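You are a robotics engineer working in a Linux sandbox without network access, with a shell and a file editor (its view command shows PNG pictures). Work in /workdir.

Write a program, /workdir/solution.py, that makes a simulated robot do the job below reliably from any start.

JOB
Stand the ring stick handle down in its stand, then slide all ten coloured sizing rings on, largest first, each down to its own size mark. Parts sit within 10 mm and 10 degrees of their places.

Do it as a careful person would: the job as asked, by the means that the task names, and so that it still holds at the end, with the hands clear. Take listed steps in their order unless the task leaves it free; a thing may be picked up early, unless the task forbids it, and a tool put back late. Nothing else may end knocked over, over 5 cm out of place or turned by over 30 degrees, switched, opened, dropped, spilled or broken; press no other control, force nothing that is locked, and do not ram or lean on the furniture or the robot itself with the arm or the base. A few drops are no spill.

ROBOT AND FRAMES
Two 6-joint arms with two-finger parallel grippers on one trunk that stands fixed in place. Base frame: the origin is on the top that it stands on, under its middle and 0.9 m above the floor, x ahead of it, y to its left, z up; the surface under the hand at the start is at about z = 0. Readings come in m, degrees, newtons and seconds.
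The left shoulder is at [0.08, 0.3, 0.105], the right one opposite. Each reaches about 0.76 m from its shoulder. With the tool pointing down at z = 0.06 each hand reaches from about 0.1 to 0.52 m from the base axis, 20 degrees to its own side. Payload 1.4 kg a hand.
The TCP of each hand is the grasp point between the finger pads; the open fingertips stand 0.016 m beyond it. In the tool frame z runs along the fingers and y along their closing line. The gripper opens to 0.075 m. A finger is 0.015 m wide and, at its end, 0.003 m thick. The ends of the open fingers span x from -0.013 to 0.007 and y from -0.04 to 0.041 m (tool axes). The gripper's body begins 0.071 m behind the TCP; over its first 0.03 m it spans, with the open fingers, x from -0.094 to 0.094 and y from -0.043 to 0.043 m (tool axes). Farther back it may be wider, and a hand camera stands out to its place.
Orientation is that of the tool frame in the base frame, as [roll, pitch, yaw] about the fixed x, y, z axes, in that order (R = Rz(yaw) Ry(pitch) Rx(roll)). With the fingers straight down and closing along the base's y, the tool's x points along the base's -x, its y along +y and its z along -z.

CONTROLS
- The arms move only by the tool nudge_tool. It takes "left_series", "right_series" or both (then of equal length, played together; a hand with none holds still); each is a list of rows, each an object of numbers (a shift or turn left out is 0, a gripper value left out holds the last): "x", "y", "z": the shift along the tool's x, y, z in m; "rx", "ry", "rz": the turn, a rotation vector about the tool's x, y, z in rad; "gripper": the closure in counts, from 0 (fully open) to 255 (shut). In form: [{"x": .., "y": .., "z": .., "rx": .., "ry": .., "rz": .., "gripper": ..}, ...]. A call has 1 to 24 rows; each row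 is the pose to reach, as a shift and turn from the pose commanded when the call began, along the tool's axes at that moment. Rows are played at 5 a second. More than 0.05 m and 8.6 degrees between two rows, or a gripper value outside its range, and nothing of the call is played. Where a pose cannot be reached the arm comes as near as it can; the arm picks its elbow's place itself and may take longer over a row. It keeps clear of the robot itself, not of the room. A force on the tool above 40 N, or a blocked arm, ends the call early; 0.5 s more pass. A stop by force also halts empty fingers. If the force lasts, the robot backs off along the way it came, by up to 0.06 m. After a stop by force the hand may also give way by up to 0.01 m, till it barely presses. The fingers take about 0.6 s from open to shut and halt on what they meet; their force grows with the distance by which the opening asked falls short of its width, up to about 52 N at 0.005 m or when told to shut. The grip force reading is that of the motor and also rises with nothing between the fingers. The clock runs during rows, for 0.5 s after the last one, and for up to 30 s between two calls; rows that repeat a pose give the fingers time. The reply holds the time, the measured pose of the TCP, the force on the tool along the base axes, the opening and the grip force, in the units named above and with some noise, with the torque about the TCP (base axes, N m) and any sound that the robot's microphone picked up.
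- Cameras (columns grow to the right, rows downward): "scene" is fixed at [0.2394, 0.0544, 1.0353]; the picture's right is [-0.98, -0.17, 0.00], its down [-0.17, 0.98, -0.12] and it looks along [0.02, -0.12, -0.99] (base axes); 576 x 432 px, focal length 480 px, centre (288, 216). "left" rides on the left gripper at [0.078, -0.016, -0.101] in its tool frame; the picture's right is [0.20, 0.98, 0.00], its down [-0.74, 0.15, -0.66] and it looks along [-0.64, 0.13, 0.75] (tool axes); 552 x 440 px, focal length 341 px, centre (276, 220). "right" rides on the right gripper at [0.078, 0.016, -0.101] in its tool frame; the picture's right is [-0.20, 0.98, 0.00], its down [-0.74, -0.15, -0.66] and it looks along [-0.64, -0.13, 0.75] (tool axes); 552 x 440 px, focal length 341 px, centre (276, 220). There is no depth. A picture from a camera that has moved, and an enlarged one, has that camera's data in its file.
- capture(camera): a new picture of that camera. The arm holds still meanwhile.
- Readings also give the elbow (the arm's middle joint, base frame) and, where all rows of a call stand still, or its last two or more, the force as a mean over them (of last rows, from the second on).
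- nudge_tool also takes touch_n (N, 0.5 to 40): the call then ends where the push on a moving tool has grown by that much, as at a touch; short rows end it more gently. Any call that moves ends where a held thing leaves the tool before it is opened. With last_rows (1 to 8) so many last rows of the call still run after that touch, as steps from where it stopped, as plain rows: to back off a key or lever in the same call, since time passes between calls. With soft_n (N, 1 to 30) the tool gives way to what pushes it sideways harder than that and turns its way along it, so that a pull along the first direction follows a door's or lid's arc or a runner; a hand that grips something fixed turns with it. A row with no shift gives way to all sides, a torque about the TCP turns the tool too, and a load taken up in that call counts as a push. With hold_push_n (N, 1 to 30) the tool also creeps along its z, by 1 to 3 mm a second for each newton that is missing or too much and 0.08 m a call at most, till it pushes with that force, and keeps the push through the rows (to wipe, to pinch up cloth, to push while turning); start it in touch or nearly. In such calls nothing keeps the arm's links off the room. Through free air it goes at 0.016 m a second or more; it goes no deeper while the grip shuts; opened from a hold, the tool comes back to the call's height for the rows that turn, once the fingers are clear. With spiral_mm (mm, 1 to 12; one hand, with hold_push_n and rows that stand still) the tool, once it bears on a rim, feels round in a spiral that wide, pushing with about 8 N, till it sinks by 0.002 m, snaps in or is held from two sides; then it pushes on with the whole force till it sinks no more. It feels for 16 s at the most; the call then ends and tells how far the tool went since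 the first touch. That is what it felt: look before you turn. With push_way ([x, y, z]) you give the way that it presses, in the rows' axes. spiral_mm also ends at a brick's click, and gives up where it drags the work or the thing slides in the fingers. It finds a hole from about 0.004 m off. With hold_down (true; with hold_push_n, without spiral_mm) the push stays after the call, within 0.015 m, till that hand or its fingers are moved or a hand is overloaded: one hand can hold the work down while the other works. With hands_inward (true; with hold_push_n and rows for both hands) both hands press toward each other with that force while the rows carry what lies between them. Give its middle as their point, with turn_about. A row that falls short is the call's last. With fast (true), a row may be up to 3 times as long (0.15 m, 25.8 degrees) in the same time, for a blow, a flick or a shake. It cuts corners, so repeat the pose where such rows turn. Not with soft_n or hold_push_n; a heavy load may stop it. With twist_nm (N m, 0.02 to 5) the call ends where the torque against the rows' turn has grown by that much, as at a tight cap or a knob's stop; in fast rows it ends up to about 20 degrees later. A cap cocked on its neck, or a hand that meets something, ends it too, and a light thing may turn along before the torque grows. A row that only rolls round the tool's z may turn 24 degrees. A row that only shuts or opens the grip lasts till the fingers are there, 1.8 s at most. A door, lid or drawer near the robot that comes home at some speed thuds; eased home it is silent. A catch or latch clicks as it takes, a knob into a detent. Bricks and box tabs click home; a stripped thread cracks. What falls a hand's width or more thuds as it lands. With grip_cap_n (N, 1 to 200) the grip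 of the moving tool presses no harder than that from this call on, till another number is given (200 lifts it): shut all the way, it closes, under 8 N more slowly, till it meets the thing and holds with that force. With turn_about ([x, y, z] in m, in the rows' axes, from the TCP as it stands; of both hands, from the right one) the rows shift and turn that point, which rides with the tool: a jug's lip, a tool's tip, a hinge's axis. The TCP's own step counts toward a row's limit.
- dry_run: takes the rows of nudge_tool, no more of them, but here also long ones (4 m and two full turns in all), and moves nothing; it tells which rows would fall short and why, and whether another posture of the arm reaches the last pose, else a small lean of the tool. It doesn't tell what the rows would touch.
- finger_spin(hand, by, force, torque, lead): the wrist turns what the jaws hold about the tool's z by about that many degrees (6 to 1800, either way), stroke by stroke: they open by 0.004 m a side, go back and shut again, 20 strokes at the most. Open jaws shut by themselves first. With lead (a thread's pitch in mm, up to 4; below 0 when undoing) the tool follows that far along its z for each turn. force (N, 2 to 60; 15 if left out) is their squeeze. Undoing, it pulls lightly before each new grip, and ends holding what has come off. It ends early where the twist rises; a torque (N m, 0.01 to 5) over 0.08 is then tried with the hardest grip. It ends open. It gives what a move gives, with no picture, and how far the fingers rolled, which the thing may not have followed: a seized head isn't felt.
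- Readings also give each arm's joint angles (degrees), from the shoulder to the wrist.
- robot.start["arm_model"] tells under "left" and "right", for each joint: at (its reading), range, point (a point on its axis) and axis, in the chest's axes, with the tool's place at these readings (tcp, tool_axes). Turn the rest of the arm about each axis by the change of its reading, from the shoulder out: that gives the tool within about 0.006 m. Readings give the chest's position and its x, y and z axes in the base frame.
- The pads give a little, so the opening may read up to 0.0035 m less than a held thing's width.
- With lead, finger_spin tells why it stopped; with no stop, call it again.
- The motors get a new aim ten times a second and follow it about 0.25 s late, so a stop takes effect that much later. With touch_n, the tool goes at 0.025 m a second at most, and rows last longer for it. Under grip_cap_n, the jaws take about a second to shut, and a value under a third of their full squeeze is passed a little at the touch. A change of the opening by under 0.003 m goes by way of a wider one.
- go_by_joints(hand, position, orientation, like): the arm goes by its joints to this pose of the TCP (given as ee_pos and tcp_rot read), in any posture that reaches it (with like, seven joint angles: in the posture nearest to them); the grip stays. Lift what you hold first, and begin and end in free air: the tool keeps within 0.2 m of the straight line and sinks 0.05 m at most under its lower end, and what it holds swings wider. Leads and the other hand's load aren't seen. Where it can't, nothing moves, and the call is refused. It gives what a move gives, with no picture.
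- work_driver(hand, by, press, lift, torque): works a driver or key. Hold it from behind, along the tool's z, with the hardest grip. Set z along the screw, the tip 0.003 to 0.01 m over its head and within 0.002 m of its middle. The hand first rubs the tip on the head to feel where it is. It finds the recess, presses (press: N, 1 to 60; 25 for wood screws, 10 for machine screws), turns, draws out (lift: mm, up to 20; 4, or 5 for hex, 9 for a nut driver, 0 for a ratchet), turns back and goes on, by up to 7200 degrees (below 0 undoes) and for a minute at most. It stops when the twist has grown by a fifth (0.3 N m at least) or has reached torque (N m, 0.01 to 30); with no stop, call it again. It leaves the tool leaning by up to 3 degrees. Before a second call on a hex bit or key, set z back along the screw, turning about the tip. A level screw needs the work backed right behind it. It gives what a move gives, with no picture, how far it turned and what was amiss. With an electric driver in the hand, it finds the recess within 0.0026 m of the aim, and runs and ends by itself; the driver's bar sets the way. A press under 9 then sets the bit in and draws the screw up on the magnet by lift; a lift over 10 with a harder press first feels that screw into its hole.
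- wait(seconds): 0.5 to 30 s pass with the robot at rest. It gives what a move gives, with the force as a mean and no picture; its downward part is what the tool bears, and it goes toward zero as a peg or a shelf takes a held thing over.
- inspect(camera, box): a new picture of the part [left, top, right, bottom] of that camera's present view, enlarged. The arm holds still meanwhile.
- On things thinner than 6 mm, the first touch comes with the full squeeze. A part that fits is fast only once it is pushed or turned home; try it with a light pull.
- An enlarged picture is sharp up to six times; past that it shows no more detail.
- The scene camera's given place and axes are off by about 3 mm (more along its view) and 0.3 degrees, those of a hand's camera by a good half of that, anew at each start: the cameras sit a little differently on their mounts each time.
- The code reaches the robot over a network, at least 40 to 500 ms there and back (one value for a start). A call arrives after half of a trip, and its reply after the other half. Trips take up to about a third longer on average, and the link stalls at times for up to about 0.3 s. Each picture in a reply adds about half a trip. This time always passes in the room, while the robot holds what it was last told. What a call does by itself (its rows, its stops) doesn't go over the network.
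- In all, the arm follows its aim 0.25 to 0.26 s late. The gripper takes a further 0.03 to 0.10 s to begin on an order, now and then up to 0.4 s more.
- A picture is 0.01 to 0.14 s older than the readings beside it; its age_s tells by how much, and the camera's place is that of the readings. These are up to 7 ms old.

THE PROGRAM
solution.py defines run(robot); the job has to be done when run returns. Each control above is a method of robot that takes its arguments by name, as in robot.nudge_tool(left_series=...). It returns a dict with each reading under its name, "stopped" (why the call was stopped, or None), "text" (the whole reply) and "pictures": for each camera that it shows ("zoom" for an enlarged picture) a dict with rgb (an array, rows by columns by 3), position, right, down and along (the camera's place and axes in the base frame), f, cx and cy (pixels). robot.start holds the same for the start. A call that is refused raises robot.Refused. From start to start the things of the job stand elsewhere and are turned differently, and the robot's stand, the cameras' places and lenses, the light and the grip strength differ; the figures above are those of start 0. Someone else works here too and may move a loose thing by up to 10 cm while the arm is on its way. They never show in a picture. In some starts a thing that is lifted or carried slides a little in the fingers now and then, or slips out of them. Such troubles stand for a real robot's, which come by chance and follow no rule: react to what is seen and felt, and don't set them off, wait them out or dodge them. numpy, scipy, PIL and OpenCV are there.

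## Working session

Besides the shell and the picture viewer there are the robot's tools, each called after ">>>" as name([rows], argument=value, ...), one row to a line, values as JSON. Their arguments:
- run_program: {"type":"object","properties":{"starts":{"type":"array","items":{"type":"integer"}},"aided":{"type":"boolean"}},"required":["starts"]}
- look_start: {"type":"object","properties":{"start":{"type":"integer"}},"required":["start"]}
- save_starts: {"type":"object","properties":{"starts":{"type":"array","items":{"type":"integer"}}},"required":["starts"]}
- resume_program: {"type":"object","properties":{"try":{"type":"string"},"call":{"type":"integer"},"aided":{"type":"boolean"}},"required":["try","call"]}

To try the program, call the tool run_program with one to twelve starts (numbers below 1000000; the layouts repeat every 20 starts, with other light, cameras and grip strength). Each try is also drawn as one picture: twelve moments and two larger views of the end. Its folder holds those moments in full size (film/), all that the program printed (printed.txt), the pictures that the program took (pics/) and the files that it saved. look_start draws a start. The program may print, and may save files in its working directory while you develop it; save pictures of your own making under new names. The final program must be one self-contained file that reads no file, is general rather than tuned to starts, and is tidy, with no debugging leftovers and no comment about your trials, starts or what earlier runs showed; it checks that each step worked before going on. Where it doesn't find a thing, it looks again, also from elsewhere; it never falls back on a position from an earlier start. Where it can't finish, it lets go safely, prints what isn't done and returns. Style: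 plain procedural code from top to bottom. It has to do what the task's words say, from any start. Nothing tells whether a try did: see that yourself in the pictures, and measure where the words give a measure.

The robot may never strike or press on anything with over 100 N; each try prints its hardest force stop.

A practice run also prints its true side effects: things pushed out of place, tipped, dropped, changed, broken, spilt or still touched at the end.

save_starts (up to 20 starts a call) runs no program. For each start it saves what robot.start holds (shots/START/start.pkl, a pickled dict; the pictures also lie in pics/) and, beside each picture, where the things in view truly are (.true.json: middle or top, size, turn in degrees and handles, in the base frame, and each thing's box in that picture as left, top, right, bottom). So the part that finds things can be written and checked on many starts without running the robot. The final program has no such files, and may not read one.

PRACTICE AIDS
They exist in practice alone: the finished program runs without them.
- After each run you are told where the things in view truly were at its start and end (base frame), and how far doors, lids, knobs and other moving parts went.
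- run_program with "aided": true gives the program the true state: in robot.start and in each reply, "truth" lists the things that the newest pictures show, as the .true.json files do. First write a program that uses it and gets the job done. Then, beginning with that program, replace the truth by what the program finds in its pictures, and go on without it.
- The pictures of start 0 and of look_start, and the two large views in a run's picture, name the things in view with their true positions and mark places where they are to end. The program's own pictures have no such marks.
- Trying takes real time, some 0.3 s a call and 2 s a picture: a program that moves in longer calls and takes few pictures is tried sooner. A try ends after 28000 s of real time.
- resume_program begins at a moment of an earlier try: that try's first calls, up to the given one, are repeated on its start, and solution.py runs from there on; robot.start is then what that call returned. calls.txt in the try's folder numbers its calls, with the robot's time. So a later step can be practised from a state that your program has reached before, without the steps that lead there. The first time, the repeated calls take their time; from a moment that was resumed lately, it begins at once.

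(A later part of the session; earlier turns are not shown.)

View /workdir/runs/051_start226/film.png

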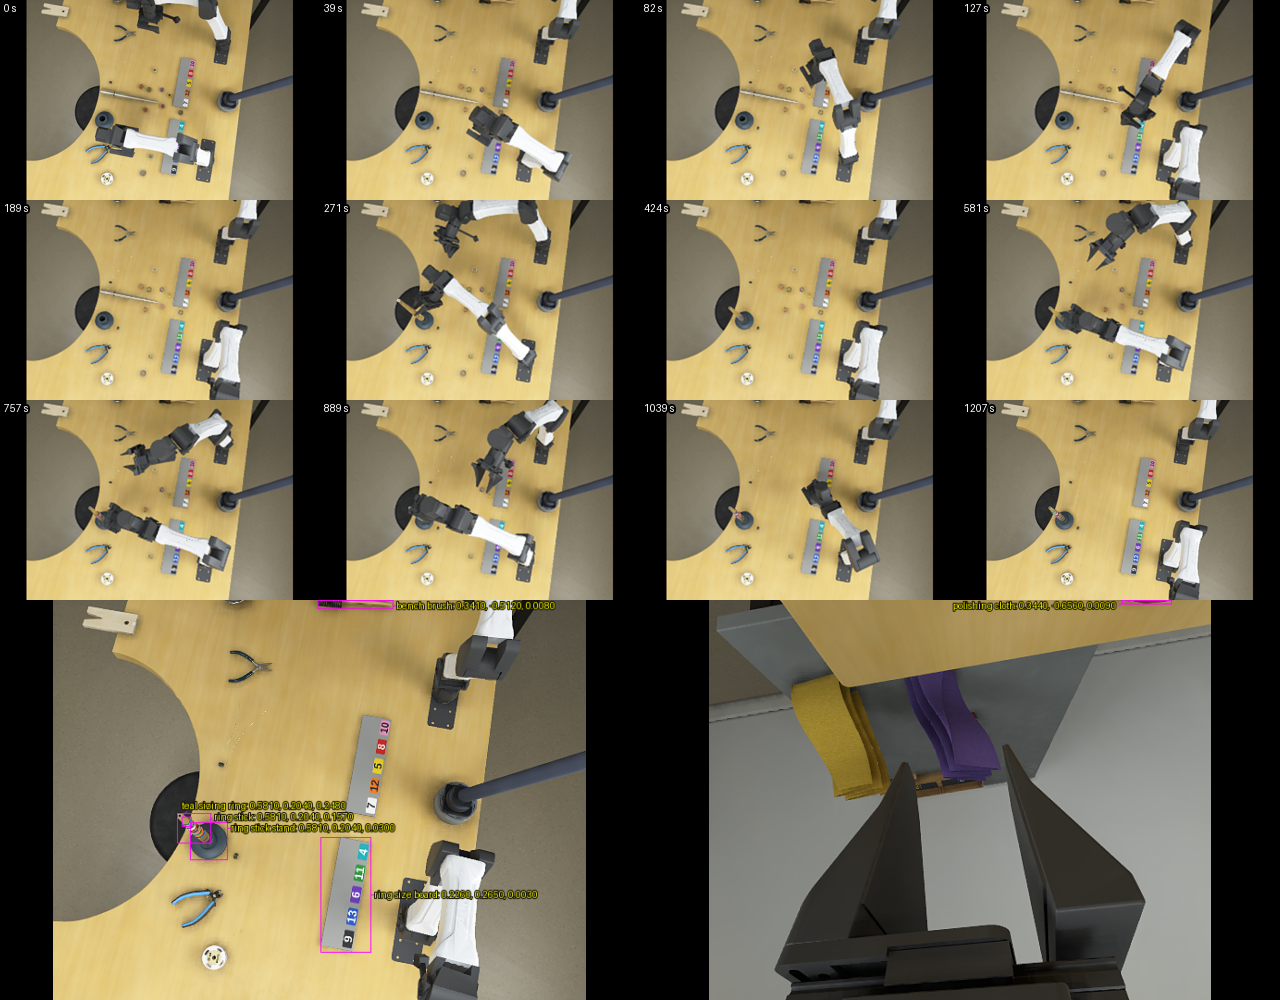

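```bash
cd /workdir && cmp solution.py runs/051_start226/solution.py && echo same; grep -n -i -E "truth|debug|open\(|imwrite|\.save|pickle|trial|start [0-9]|earlier run|TODO|layout" solution.py; python3 -m pyflakes solution.py 2>&1 | head; sed -n 1,560p solution.py
```

```text
same
python3.13: No module named pyflakes
"""Stand the ring stick in its stand and slide the ten sizing rings on, largest first."""
import warnings
from copy import copy
from functools import partial
from itertools import islice, product
from operator import itemgetter
from types import SimpleNamespace

import cv2
import numpy as np
from scipy.ndimage import map_coordinates
from scipy.optimize import least_squares
from scipy.spatial import cKDTree
from scipy.spatial.transform import Rotation

UP = np.array([0.0, 0.0, 1.0])

# The colour key on the size boards: ring colour -> ring size, largest first.
SIZES = {"blue": 13, "orange": 12, "green": 11, "pink": 10, "black": 9,
         "red": 8, "white": 7, "purple": 6, "yellow": 5, "teal": 4}
# Hue, spread of hue, and the saturations over which a pixel comes to count as that colour.
HUES = {"blue": (226, 16, 0.2, 0.45), "orange": (22, 8, 0.58, 0.72), "green": (118, 28, 0.2, 0.4),
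        "pink": (345, 17, 0.15, 0.3), "red": (2, 10, 0.5, 0.68), "purple": (276, 22, 0.2, 0.45),
        "yellow": (48, 6, 0.6, 0.74), "teal": (176, 18, 0.25, 0.45)}
# A thing seen from above counts as found from the first score on, and is beyond doubt from the second.
FOUND, SURE = 0.25, 0.36
# So many points of an outline are judged together as one stretch of edge.
STRETCH = 8
RING_HALF = 0.004
RING_WALL = 0.0018
BOARD_TOP = 0.006
BOARD_GREY = np.array([1.0, 0.97, 0.93])
BOARD_LABELS = (("black", "blue", "purple", "green", "teal"), ("white", "orange", "yellow", "red", "pink"))
STICK_LENGTH = 0.29
TIP_RADIUS = 0.00568
TAPER = 0.03
STICK_WEIGHT = 3.5
STICK_BALANCE = 0.178
STICK_OPENING = 0.042
COLLAR = 0.22
HANDLE_RADIUS = 0.0125
HOLE_RADIUS = 0.0145
NECK_RADIUS = 0.021
STAND_TOP = 0.06
STAND_RADIUS = 0.045
HOLE_DEPTH = 0.048
TIP_HEIGHT = STAND_TOP - HOLE_DEPTH + STICK_LENGTH
BENCH = (0.05, 0.75, -0.85, 0.85)


# ---------------------------------------------------------------- geometry

def unit(v):
    return v / np.linalg.norm(v, axis=-1, keepdims=True)


def ramp(x, low, high):
    return np.clip((x - low) / (high - low), 0, 1)


def rot(axis, degrees):
    c, s = np.cos(np.radians(degrees)), np.sin(np.radians(degrees))
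    if axis == "x":
        return np.array([[1, 0, 0], [0, c, -s], [0, s, c]])
    if axis == "y":
        return np.array([[c, 0, s], [0, 1, 0], [-s, 0, c]])
    return np.array([[c, -s, 0], [s, c, 0], [0, 0, 1]])


def turn(vector):
    return cv2.Rodrigues(np.asarray(vector, float))[0]


def angle_between(a, b):
    return np.degrees(np.arccos(np.clip(unit(a) @ unit(b), -1, 1)))


def onto(start, end):
    """The least turn that takes one direction into another."""
    return Rotation.align_vectors(end, start)[0].as_matrix()


def across(axis):
    """Two unit vectors at right angles to the axis and to each other."""
    first = unit(np.cross(axis, np.eye(3)[np.argmin(abs(axis))]))
    return first, np.cross(axis, first)


def circle(axis, count=48):
    first, second = across(axis)
    bearings = np.linspace(0, 2 * np.pi, count, endpoint=False)[:, None]
    return np.cos(bearings) * first + np.sin(bearings) * second


def inner_radius(name):
    return (11.63 + 0.8128 * SIZES[name]) / 2000


def outer_radius(name):
    return inner_radius(name) + RING_WALL


def stick_radius(from_tip):
    return np.minimum(TIP_RADIUS + TAPER * from_tip, HANDLE_RADIUS)


def mark_depth(name):
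    """Distance from the stick's tip to this ring's size mark."""
    return (inner_radius(name) - TIP_RADIUS) / TAPER


def tip_over(stand):
    return stand + (TIP_HEIGHT - STAND_TOP) * UP


def meeting(points, ways):
    """The place that is nearest to some lines, each given by a point and a direction."""
    flat = [np.eye(3) - np.outer(unit(way), unit(way)) for way in ways]
    return np.linalg.solve(sum(flat), sum(m @ point for m, point in zip(flat, points)))


def beyond_box(over):
    """How far points lie outside a solid, from how far they lie beyond each of its faces; below zero inside it."""
    return np.minimum(over.max(-1), 0) + np.linalg.norm(np.maximum(over, 0), axis=-1)


def gap_to_post(points, top, radius):
    return beyond_box(np.column_stack([np.linalg.norm((points - top)[:, :2], axis=1) - radius, points[:, 2] - top[2]]))


def gap_to_segment(points, start, end):
    share = np.clip((points - start) @ (end - start) / ((end - start) @ (end - start)), 0, 1)
    return np.linalg.norm(points - start - share[..., None] * (end - start), axis=-1)


# ---------------------------------------------------------------- the arms

DOWN = np.diag([-1.0, 1.0, -1.0])
LIMITS = np.array([[-148, 173], [-88, 118], [16, 175], [-88, 88], [10, 170], [-118, 118]], float)
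UPPER_ARM = 0.264
FOREARM = np.array([0.245, 0.0, 0.06])
WRIST_LINK = 0.074
WRIST = np.array([-0.044, 0.0, -0.1663])
# For each joint in degrees: how far it trails its command and its play; for each N m of load, how much
# farther it trails, the give of its motor, which the readings show, and of its gear, which they don't.
FRICTION = np.array([0.5, 0.3, 0.25, 0.8, 0.8, 0.85])
PLAY = np.array([0.09, 0.0, 0.0, 0.0, 0.0, 0.0])
DRAG = np.array([0.0, 0.137, 0.137, 0.12, 0.12, 0.12])
SOFTNESS = np.array([0.72, 0.72, 0.72, 5.7, 5.7, 5.7])
FLEX = np.array([0.0, 0.05, 0.15, 0.24, 1.2, 0.5])
SHOULDER, ELBOW = 1, 2
PARKED = np.array([-85.0, -25, 95, 75, 90, 0])
HOME = np.array([0.0, 25, 75, 80, 90, 0])
OPENING = 0.075
PAD_CORNER = np.array([0.0065, 0.0, 0.016])
# Balls that cover the gripper's body: x, y and z in the tool frame, and the radius.
BODY_BALLS = np.array([[x, y, -0.074, 0.025] for x in (-0.078, -0.044, -0.01) for y in (-0.026, 0.026)])
FINGER_BALLS = np.array([[0, 0.001, 0.008, 0.008], [-0.007, 0.003, -0.01, 0.014], [-0.014, 0.008, -0.035, 0.021],
                         [-0.045, 0.01, -0.05, 0.016]])


def make_arm(hand, side):
    along = unit(np.array([-0.6428, 0.1333 * side, 0.7544]))
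    right = unit(np.cross(along, UP))
    return SimpleNamespace(hand=hand, side=side, root=np.array([0.06, 0.3 * side, 0.105]),
                           base=np.eye(3), offsets=np.zeros(6), flex=FLEX, slack=np.zeros(6),
                           trim=np.zeros((2, 6)), urge=np.zeros((2, 6)), weight=0.0,
                           mount=np.array([0.0778, -0.0161 * side, -0.1012]),
                           lens=np.column_stack([right, np.cross(along, right), along]),
                           reading=np.zeros(6), command=np.zeros(6), width=OPENING, load=np.zeros((0, 4)))


def links(arm, q):
    """Shoulder, elbow, both wrist points, the TCP and the tool's axes for six joint angles."""
    axes = arm.base @ rot("z", -arm.side * q[0])
    shoulder = arm.root + 0.02 * axes[:, 0]
    axes = axes @ rot("y", q[1])
    elbow = shoulder + UPPER_ARM * axes[:, 2]
    axes = axes @ rot("y", q[2] - 90)
    knuckle = elbow + axes @ FOREARM
    axes = axes @ rot("y", q[3] - 90)
    wrist = knuckle - WRIST_LINK * axes[:, 2]
    axes = axes @ rot("x", arm.side * (q[4] - 90)) @ rot("z", arm.side * q[5]) @ DOWN
    return shoulder, elbow, knuckle, wrist, wrist - axes @ WRIST, axes


def forward(arm, q):
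    return links(arm, q)[4:]


def inverse(arm, tcp, axes):
    """Joint angles for a pose of the tool with the elbow up, or None where it is too far."""
    wrist = (tcp + axes @ WRIST - arm.root) @ arm.base
    yaw = np.degrees(np.arctan2(wrist[1], wrist[0]))
    m = rot("z", -yaw) @ arm.base.T @ axes @ DOWN
    pitch = np.arctan2(m[0, 2], m[2, 2])
    sway = -np.degrees(np.arcsin(np.clip(m[1, 2], -1, 1)))
    roll = np.degrees(np.arctan2(m[1, 0], m[1, 1]))
    out = np.hypot(wrist[0], wrist[1]) - 0.02 + WRIST_LINK * np.sin(pitch)
    rise = wrist[2] + WRIST_LINK * np.cos(pitch)
    fore = np.hypot(FOREARM[0], FOREARM[2])
    cosine = (out ** 2 + rise ** 2 - UPPER_ARM ** 2 - fore ** 2) / (2 * UPPER_ARM * fore)
    if abs(cosine) > 1:
        return None
    bend = np.arccos(cosine)
    shoulder = np.degrees(np.arctan2(out, rise) - np.arctan2(fore * np.sin(bend), UPPER_ARM + fore * cosine))
    elbow = np.degrees(bend + np.arctan2(FOREARM[2], FOREARM[0]))
    return np.array([-arm.side * yaw, shoulder, elbow, np.degrees(pitch) + 180 - shoulder - elbow,
                     90 + arm.side * sway, arm.side * roll])


def joint_margin(arm, *postures):
    """Degrees to the nearest joint limit, or to where the wrist comes over the arm's own foot."""
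    if any(q is None for q in postures):
        return -99.0
    motors = np.array(postures) - arm.offsets
    upper, fore, hand = np.radians(np.cumsum(motors[:, 1:4], 1)).T
    out = UPPER_ARM * np.sin(upper) + FOREARM[0] * np.sin(fore) - FOREARM[2] * np.cos(fore) + WRIST_LINK * np.sin(hand)
    return min((motors - LIMITS[:, 0]).min(), (LIMITS[:, 1] - motors).min(), 400 * (out.min() - 0.03))


def leaning(heading, tilt):
    """Tool axes with the fingers swung forward from straight down; they close level."""
    return rot("z", heading) @ rot("y", -tilt) @ DOWN


def bearing_from(arm, point):
    d = point - arm.root
    return np.degrees(np.arctan2(d[1], d[0]))


def weight_torque(arm, q, own=1.0):
    """About how hard the weight of the arm and of what it holds turns each joint, in N m."""
    shoulder, elbow, knuckle, wrist, tcp, axes = links(arm, q)
    pitch = arm.base @ rot("z", -arm.side * q[0])[:, 1]
    sway = arm.side * axes @ DOWN @ rot("z", -arm.side * q[5])[:, 0]
    hinges = np.array([UP, pitch, pitch, pitch, sway, -arm.side * axes[:, 2]])
    middles = np.array([(shoulder + elbow) / 2, (elbow + knuckle) / 2, wrist, wrist + 0.06 * axes[:, 2], tcp])
    borne = np.triu(np.ones((5, 5)))[[0, 0, 1, 2, 3, 3]] * [11.8 * own, 8.8 * own, 8.0 * own, 5.9 * own, arm.weight]
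    moments = borne @ middles - borne.sum(1)[:, None] * [shoulder, shoulder, elbow, knuckle, wrist, wrist]
    return moments[:, 0] * hinges[:, 1] - moments[:, 1] * hinges[:, 0]


def friction(arm, q):
    return FRICTION + DRAG * abs(weight_torque(arm, q))


def angles(arm):
    """Where the joints truly stand, going by the motors' readings and the arm's calibration."""
    q = arm.reading + arm.offsets + arm.slack
    return q + arm.flex * weight_torque(arm, q)


def camera_pose(arm, q):
    tcp, axes = forward(arm, q)
    right, down, along = (axes @ arm.lens).T
    return {"position": tcp + axes @ arm.mount, "right": right, "down": down, "along": along}


def arm_balls(arm, q):
    """Centres and radii of balls that cover an arm from its elbow on, and what it holds."""
    _, elbow, knuckle, wrist, tcp, axes = links(arm, q)
    crook = elbow + rot("z", -arm.side * q[0]) @ rot("y", q[1] + q[2] - 90) @ [0.06, 0, 0.06]
    finger = FINGER_BALLS + [0, arm.width / 2, 0, 0]
    camera = [[0.089, -0.018 * arm.side, -0.111, 0.018], [0.045, -0.01 * arm.side, -0.115, 0.02]]
    tool = np.vstack([BODY_BALLS, finger, finger * [1, -1, 1, 1], camera, arm.load])
    motor = wrist + 0.1 * (knuckle - wrist) + 0.065 * axes @ DOWN @ rot("z", -arm.side * q[5])[:, 0]
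    limbs = np.vstack([elbow, np.linspace(crook, knuckle, 5), wrist, wrist + 0.045 * axes[:, 2], motor])
    return np.vstack([tcp + tool[:, :3] @ axes.T, limbs]), np.concatenate([tool[:, 3], [0.048] * len(limbs)])


# ---------------------------------------------------------------- pictures

def project(pic, points):
    """Column and row, as array indices, at which points show in a picture."""
    d = np.asarray(points) - pic["position"]
    depth = np.maximum(d @ pic["along"], 1e-3)
    return np.stack([pic["cx"] + pic["f"] * (d @ pic["right"]) / depth,
                     pic["cy"] + pic["f"] * (d @ pic["down"]) / depth], -1) - 0.5


def scale_at(pic, point):
    """Pixels for each metre across the view at a point."""
    return pic["f"] / max((point - pic["position"]) @ pic["along"], 0.05)


def ray(pic, pixel):
    pixel = np.asarray(pixel, float) + 0.5
    return unit(pic["along"] * pic["f"] + (pixel[..., :1] - pic["cx"]) * pic["right"]
                + (pixel[..., 1:] - pic["cy"]) * pic["down"])


def at_height(pic, point, z):
    """The point at height z that shows in the same pixel as the given one."""
    d = point - pic["position"]
    return pic["position"] + d * (z - pic["position"][2]) / d[2]


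def on_plane(pic, pixel, point, normal):
    """Where the sight line of a pixel meets the plane through a point."""
    way = ray(pic, pixel)
    return pic["position"] + way * ((point - pic["position"]) @ normal) / (way @ normal)


def in_view(pic, points, border=0):
    pixels = project(pic, points)
    return ((pixels >= border) & (pixels <= np.array(pic["rgb"].shape[1::-1]) - 1 - border)).all(-1)


def to_hsv(rgb):
    return np.moveaxis(cv2.cvtColor(rgb, cv2.COLOR_RGB2HSV), -1, 0)


def wood_brightness(rgb):
    """How bright the bench top is in a picture, leaving out the darker floor; None where little of it shows."""
    hue, sat, value = to_hsv(np.ascontiguousarray(rgb[::4, ::4], np.float32) / 255)
    brown = value[(hue > 27) & (hue < 55) & (sat > 0.3) & (sat < 0.68) & (value > 0.45)]
    return np.median(brown[brown > 0.65 * np.percentile(brown, 90)]) if brown.size > 0.05 * value.size else None


def balanced(pic, gain=1.0):
    return dict(pic, rgb=pic["rgb"].astype(np.float32) * (np.asarray(gain, np.float32) / 255))


def evened(pic, tint=1.0):
    """A picture with its brightness set by the bench top, and its colours by a gain for each of them."""
    return balanced(pic, tint * 0.8 / (wood_brightness(pic["rgb"]) or 0.8))


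def likeness(hsv, name):
    """How much each pixel looks like the named colour, from 0 to 1."""
    hue, sat, value = hsv
    if name == "white":
        return ramp(sat, 0.33, 0.18) * ramp(value, 0.55, 0.75)
    if name == "black":
        return ramp(value, 0.4, 0.22) * ramp(sat * value, 0.16, 0.08)
    middle, spread, pale, full = HUES[name]
    off = np.square(((hue - middle + 180) % 360 - 180) / spread)
    like = np.exp(-0.5 * np.minimum(off * off, 30)) * ramp(sat, pale, full) * ramp(value, 0.06, 0.16)
    return like * ramp(sat, 0.72, 0.58) if name == "pink" else like


def top_view(pic, box, z, step):
    """The picture laid out on the plane at height z; rows run along x and columns along y."""
    x, y = np.meshgrid(np.arange(box[0], box[1], step), np.arange(box[2], box[3], step), indexing="ij")
    pixels = project(pic, np.dstack([x, y, np.full_like(x, z)])).astype(np.float32)
    seen = cv2.remap(np.ones(pic["rgb"].shape[:2], np.uint8), pixels, None, cv2.INTER_NEAREST) > 0
    return cv2.remap(pic["rgb"], pixels, None, cv2.INTER_LINEAR, borderMode=cv2.BORDER_REPLICATE), seen


def box_around(point, half):
    return point[0] - half, point[0] + half, point[1] - half, point[1] + half


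def peak(score):
    """Row and column of the highest score, to a part of a pixel, and that score."""
    row, column = np.unravel_index(np.argmax(score[1:-1, 1:-1]), score[1:-1, 1:-1].shape)
    near = score[row:row + 3, column:column + 3]
    shift = [np.clip(0.5 * (a - c) / min(a - 2 * b + c, -1e-9), -0.5, 0.5) for a, b, c in (near[:, 1], near[1])]
    return np.array([row + 1, column + 1]) + shift, float(near[1, 1])


def edge_directions(rgb):
    """Direction of the edge at each pixel as a doubled angle, nearly free of its contrast."""
    rgb = cv2.GaussianBlur(rgb, (0, 0), 0.6)
    down, right = cv2.Scharr(rgb, -1, 0, 1) / 32, cv2.Scharr(rgb, -1, 1, 0) / 32
    dd, rr, dr = (np.einsum("ijk,ijk->ij", a, b) for a, b in ((down, down), (right, right), (down, right)))
    total = dd + rr + 0.035 ** 2
    return (dd - rr) / total, 2 * dr / total


def band(low, high):
    """A ring-shaped kernel between two radii in pixels, and the bearing of each of its pixels."""
    reach = int(high) + 2
    rows, columns = np.mgrid[-reach:reach + 1, -reach:reach + 1]
    radius = np.hypot(rows, columns)
    weight = ramp(radius, low - 0.5, low + 0.5) * ramp(radius, high + 0.5, high - 0.5)
    return weight / weight.sum(), np.arctan2(columns, rows)


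def roundness(edges, low, high):
    weight, bearing = band(low, high)
    return (cv2.filter2D(edges[0], -1, weight * np.cos(2 * bearing))
            + cv2.filter2D(edges[1], -1, weight * np.sin(2 * bearing)))


def polar(image, centre, radii, count=64):
    """The image sampled round a centre: one row for each bearing, one column for each radius."""
    bearings = np.linspace(0, 2 * np.pi, count, endpoint=False)[:, None]
    places = [centre[0] + radii * np.cos(bearings), centre[1] + radii * np.sin(bearings)]
    return map_coordinates(image, places, order=1, mode="nearest"), bearings


def ring_evidence(edges, like, centre, low, high):
    """Near 1 where an edge runs all the way round the centre and the band has the colour."""
    radii = np.arange(low - 1.5, high + 2, 0.5)
    (first, bearings), (second, _) = polar(edges[0], centre, radii), polar(edges[1], centre, radii)
    strength = np.hypot(first, second) + 1e-6
    aligned = np.maximum(first * np.cos(2 * bearings) + second * np.sin(2 * bearings), 0) / strength
    closed = np.sort(strength * aligned ** 4, axis=1)[:, -4:].mean()
    on = np.sort(polar(like, centre, radii)[0], axis=1)[:, -3:].mean()
    inside = polar(like, centre, np.arange(2, low - 4))[0].mean()
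    outside = polar(like, centre, np.arange(high + 5, high + 9))[0].mean()
    return closed ** 2 * ramp(on - 0.75 * max(inside, outside), 0, 0.7) ** 0.5


def find_rings(pic, box, names, step=0.0006):
    """The best place and its score for each named ring lying in the box, seen from above."""
    rgb, seen = top_view(pic, box, 2 * RING_HALF, step)
    edges, hsv = edge_directions(rgb), to_hsv(rgb)
    candidates = []
    for name in names:
        low, high = inner_radius(name) / step, outer_radius(name) / step
        like = likeness(hsv, name)
        colour = np.sqrt(np.maximum(cv2.filter2D(like, -1, band(low, high + 1)[0]), 0))
        rough = np.maximum(roundness(edges, low - 1, high + 1), 0) ** 2 * colour * seen
        for _ in range(12):
            place = peak(rough)[0]
            cv2.circle(rough, (int(place[1]), int(place[0])), int(high), 0, -1)
            point = np.array([box[0] + place[0] * step, box[2] + place[1] * step, 2 * RING_HALF])
            on_bench = ramp((polar(hsv[2], place, np.array([0.026 / step]))[0] > 0.33).mean(), 0.35, 0.6)
            candidates.append((ring_evidence(edges, like, place, low, high) * on_bench, name, point))
    # Shadows and highlights make any ring a little black or white, so those two choose last.
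    found = {}
    for score, name, point in sorted(candidates, key=lambda c: -c[0] * (1 if c[1] in HUES else 0.6)):
        if name not in found and all(np.linalg.norm(point - other) > 0.012 for other, _ in found.values()):
            found[name] = point, score
    return found


def find_ring_on_rim(pic, name):
    """Middle, axis and score of the named ring where it stands on its rim and shows from above as a short bar."""
    step, radius = 0.001, outer_radius(name)
    rgb, seen = top_view(pic, BENCH, 1.8 * radius, step)
    hsv = to_hsv(rgb)
    like = np.float32(likeness(hsv, name))
    on_bench = ramp(cv2.filter2D(np.float32(seen & (hsv[2] > 0.33)), -1, band(20, 26)[0]), 0.6, 0.85) * seen
    grid, fits = np.dstack(np.mgrid[-38:39, -38:39]) * step, []
    for axis in circle(UP, 36)[:18]:
        along, aside = abs(grid @ axis[:2]), abs(grid @ np.cross(UP, axis)[:2])
        beyond = np.maximum(along - RING_HALF, aside - radius)
        bar, frame = beyond < -0.0005, ramp(beyond, 0, 0.006) * (beyond < 0.018)
        place, score = peak(cv2.filter2D(like, -1, (bar - frame) / bar.sum()) * on_bench)
        fits.append((np.array([*(np.array(BENCH[::2]) + place * step), radius]), axis, score))
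    return max(fits, key=itemgetter(2))


def find_stand(pic, box):
    """The middle of the stand's mouth and a score. The stand is slate blue, or plain grey in warm light."""
    step, fine = 0.002, 0.0005
    rgb, seen = top_view(pic, box, 0.005, step)
    radius, fits = STAND_RADIUS / step, []
    for blueness in (0.9, 0.75, 0.6):
        slate = ramp(rgb[..., 2] / (rgb[..., 0] + 0.01), blueness, blueness + 0.2) * ramp(rgb.max(2), 0.6, 0.45) * seen
        place, score = peak(cv2.filter2D(slate, -1, band(0.5 * radius, radius - 1)[0])
                            - cv2.filter2D(slate, -1, band(radius + 1, radius + 5)[0]))
        near = box_around(np.array(box[::2]) + place * step, 0.04)
        edges = edge_directions(2 * top_view(pic, near, STAND_TOP, fine)[0])
        mouth = roundness(edges, 0.013 / fine, 0.015 / fine) + 0.5 * roundness(edges, 0.019 / fine, 0.021 / fine)
        place, sharp = peak(mouth[60:-60, 60:-60])
        fits.append((np.array([*(np.array(near[::2]) + (place + 60) * fine), STAND_TOP]), min(score, sharp)))
    return max(fits, key=itemgetter(1))


def find_tip(pic, near, reach):
    """The tip of the standing stick, seen from above with its dark centre hole, and a score."""
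    step, box = 0.00025, box_around(near, reach + 0.007)
    rgb = top_view(pic, box, TIP_HEIGHT, step)[0]
    edges, shade = edge_directions(2 * rgb), np.log(rgb.mean(2) + 0.05)
    hole = cv2.filter2D(shade, -1, band(12, 18)[0]) - cv2.filter2D(shade, -1, band(0, 8)[0])
    scores = (roundness(edges, 9, 11) + roundness(edges, 21, 23)) / 2 * ramp(hole, 0, 0.3)
    place, score = peak(scores[26:-26, 26:-26])
    return np.array([*(np.array(box[::2]) + (place + 26) * step), TIP_HEIGHT]), score


def strip(pic, tip, axis, along, aside):
    """The picture sampled along a stick's axis (rows) and across it as the camera sees it (columns)."""
    sideways = unit(np.cross(axis, tip - pic["position"]))
    points = tip + along[:, None, None] * axis + aside[..., None] * sideways
    pixels = project(pic, points).astype(np.float32)
    return cv2.remap(pic["rgb"], pixels, None, cv2.INTER_LINEAR, borderMode=cv2.BORDER_REPLICATE), sideways


def refine_lying_stick(pic, tip, axis):
    """Fit the stick's two long edges and its black collar; the axis runs from tip to handle."""
    along, aside = np.arange(0.03, 0.27, 0.002), np.arange(-0.03, 0.0301, 0.0005)
    rgb, sideways = strip(pic, tip, axis, along, aside)
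    rgb = cv2.blur(rgb, (1, 3))
    edge = np.minimum(np.linalg.norm(np.gradient(rgb, axis=1), axis=2), 0.06) / 0.06
    edge *= ramp(to_hsv(rgb)[1], 0.25, 0.45)
    shifts = np.arange(-0.012, 0.0121, 0.0004)
    share = along / STICK_LENGTH
    middle = shifts[:, None, None] * (1 - share) + shifts[None, :, None] * share
    rows = np.broadcast_to(np.arange(len(along)), middle.shape)
    fit = sum(map_coordinates(edge, [rows, (middle + s * stick_radius(along) + 0.03) / 0.0005], order=1).mean(2)
              for s in (-1, 1)) / 2
    place, on_edges = peak(fit)
    first, last = shifts[0] + place * 0.0004
    ends = [at_height(pic, end + shift * sideways, end[2])
            for end, shift in ((tip, first), (tip + STICK_LENGTH * axis, last))]
    tip, axis = ends[0], unit(ends[1] - ends[0])
    along = np.arange(COLLAR - 0.04, COLLAR + 0.04, 0.0005)
    value = strip(pic, tip + 0.011 * UP, axis, along, np.arange(-0.005, 0.0051, 0.001))[0].mean((1, 2))
    value = np.convolve(value, np.ones(5) / 5, "same")
    dip = np.minimum(value[:-24], value[24:]) - value[12:-12]
    return tip + (along[12 + np.argmax(dip)] - COLLAR) * axis, axis, on_edges * ramp(dip.max(), 0.05, 0.3)


def find_lying_stick(pic, box):
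    """Tip, axis and score of the stick where it lies on the bench."""
    step = 0.002
    rgb, seen = top_view(pic, box, 0.015, step)
    _, sat, value = to_hsv(cv2.blur(rgb, (3, 3)))
    steel = ramp(sat, 0.45, 0.25) * ramp(value, 0.35, 0.5) * seen
    rows, columns = np.mgrid[-76:77, -76:77] * step
    rough = []
    for heading in np.radians(np.arange(0, 180, 3)):
        along = rows * np.cos(heading) + columns * np.sin(heading)
        aside = columns * np.cos(heading) - rows * np.sin(heading)
        lanes = [(abs(along) < 0.145) & (abs(aside - offset) < 0.004) for offset in (0, -0.018, 0.018)]
        on, left, right = (cv2.filter2D(steel, -1, lane / lane.sum(), borderType=cv2.BORDER_CONSTANT)
                           for lane in lanes)
        place, score = peak(on - np.maximum(left, right))
        rough.append((score, heading, np.array(box[::2]) + place * step))
    fits = []
    for score, heading, middle in sorted(rough, key=lambda r: -r[0])[:3]:
        for way in (-1, 1):
            axis = unit(np.array([way * np.cos(heading), way * np.sin(heading), 0.029]))
            tip, axis, fine = refine_lying_stick(pic, np.array([*middle, 0.01]) - axis * STICK_LENGTH / 2, axis)
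            fits.append((tip, axis, fine * ramp(score, 0.1, 0.5)))
    return max(fits, key=itemgetter(2))


def find_boards(pic):
    """Middle and long axis of each size board, and the middles of its labels."""
    step = 0.002
    hsv = to_hsv(top_view(pic, BENCH, BOARD_TOP, step)[0])
    grey = cv2.filter2D(ramp(hsv[1], 0.38, 0.24) * ramp(hsv[2], 0.25, 0.35), -1, band(11, 16)[0])
    boards = []
    for labels in BOARD_LABELS:
        spots = {}
        for index, name in enumerate(labels[1:], 1):
            place = peak(cv2.filter2D(likeness(hsv, name), -1, band(0, 9)[0]) * ramp(grey, 0.1, 0.35))[0]
            spots[index] = np.array([*(np.array(BENCH[::2]) + place * step), BOARD_TOP])
        pairs = [(a, b) for a in spots for b in spots
                 if a < b and abs(np.linalg.norm(spots[a] - spots[b]) - 0.05 * (b - a)) < 0.008]
        if len(pairs) >= 2:
            axis = unit(sum(spots[b] - spots[a] for a, b in pairs))
            third = np.mean([spots[i] - 0.05 * (i - 2) * axis for pair in pairs for i in pair], 0)
            boards.append(SimpleNamespace(middle=third + 0.0235 * np.cross(UP, axis), axis=axis,
                                          labels=[third + 0.05 * (i - 2) * axis for i in range(5)]))
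    return boards


def find_tint(pic):
    """The gains that take a picture's colour cast away, going by the plain, slightly warm grey of the boards."""
    greys = [top_view(pic, box_around(label + 0.037 * np.cross(UP, board.axis), 0.008), BOARD_TOP, 0.002)[0][:8, :8]
             for board in find_boards(pic) for label in board.labels]
    gains = BOARD_GREY / np.median(greys, (0, 1, 2)) if greys else np.ones(3)
    return np.float32(np.clip(gains / gains[0], 0.7, 1.4))
```

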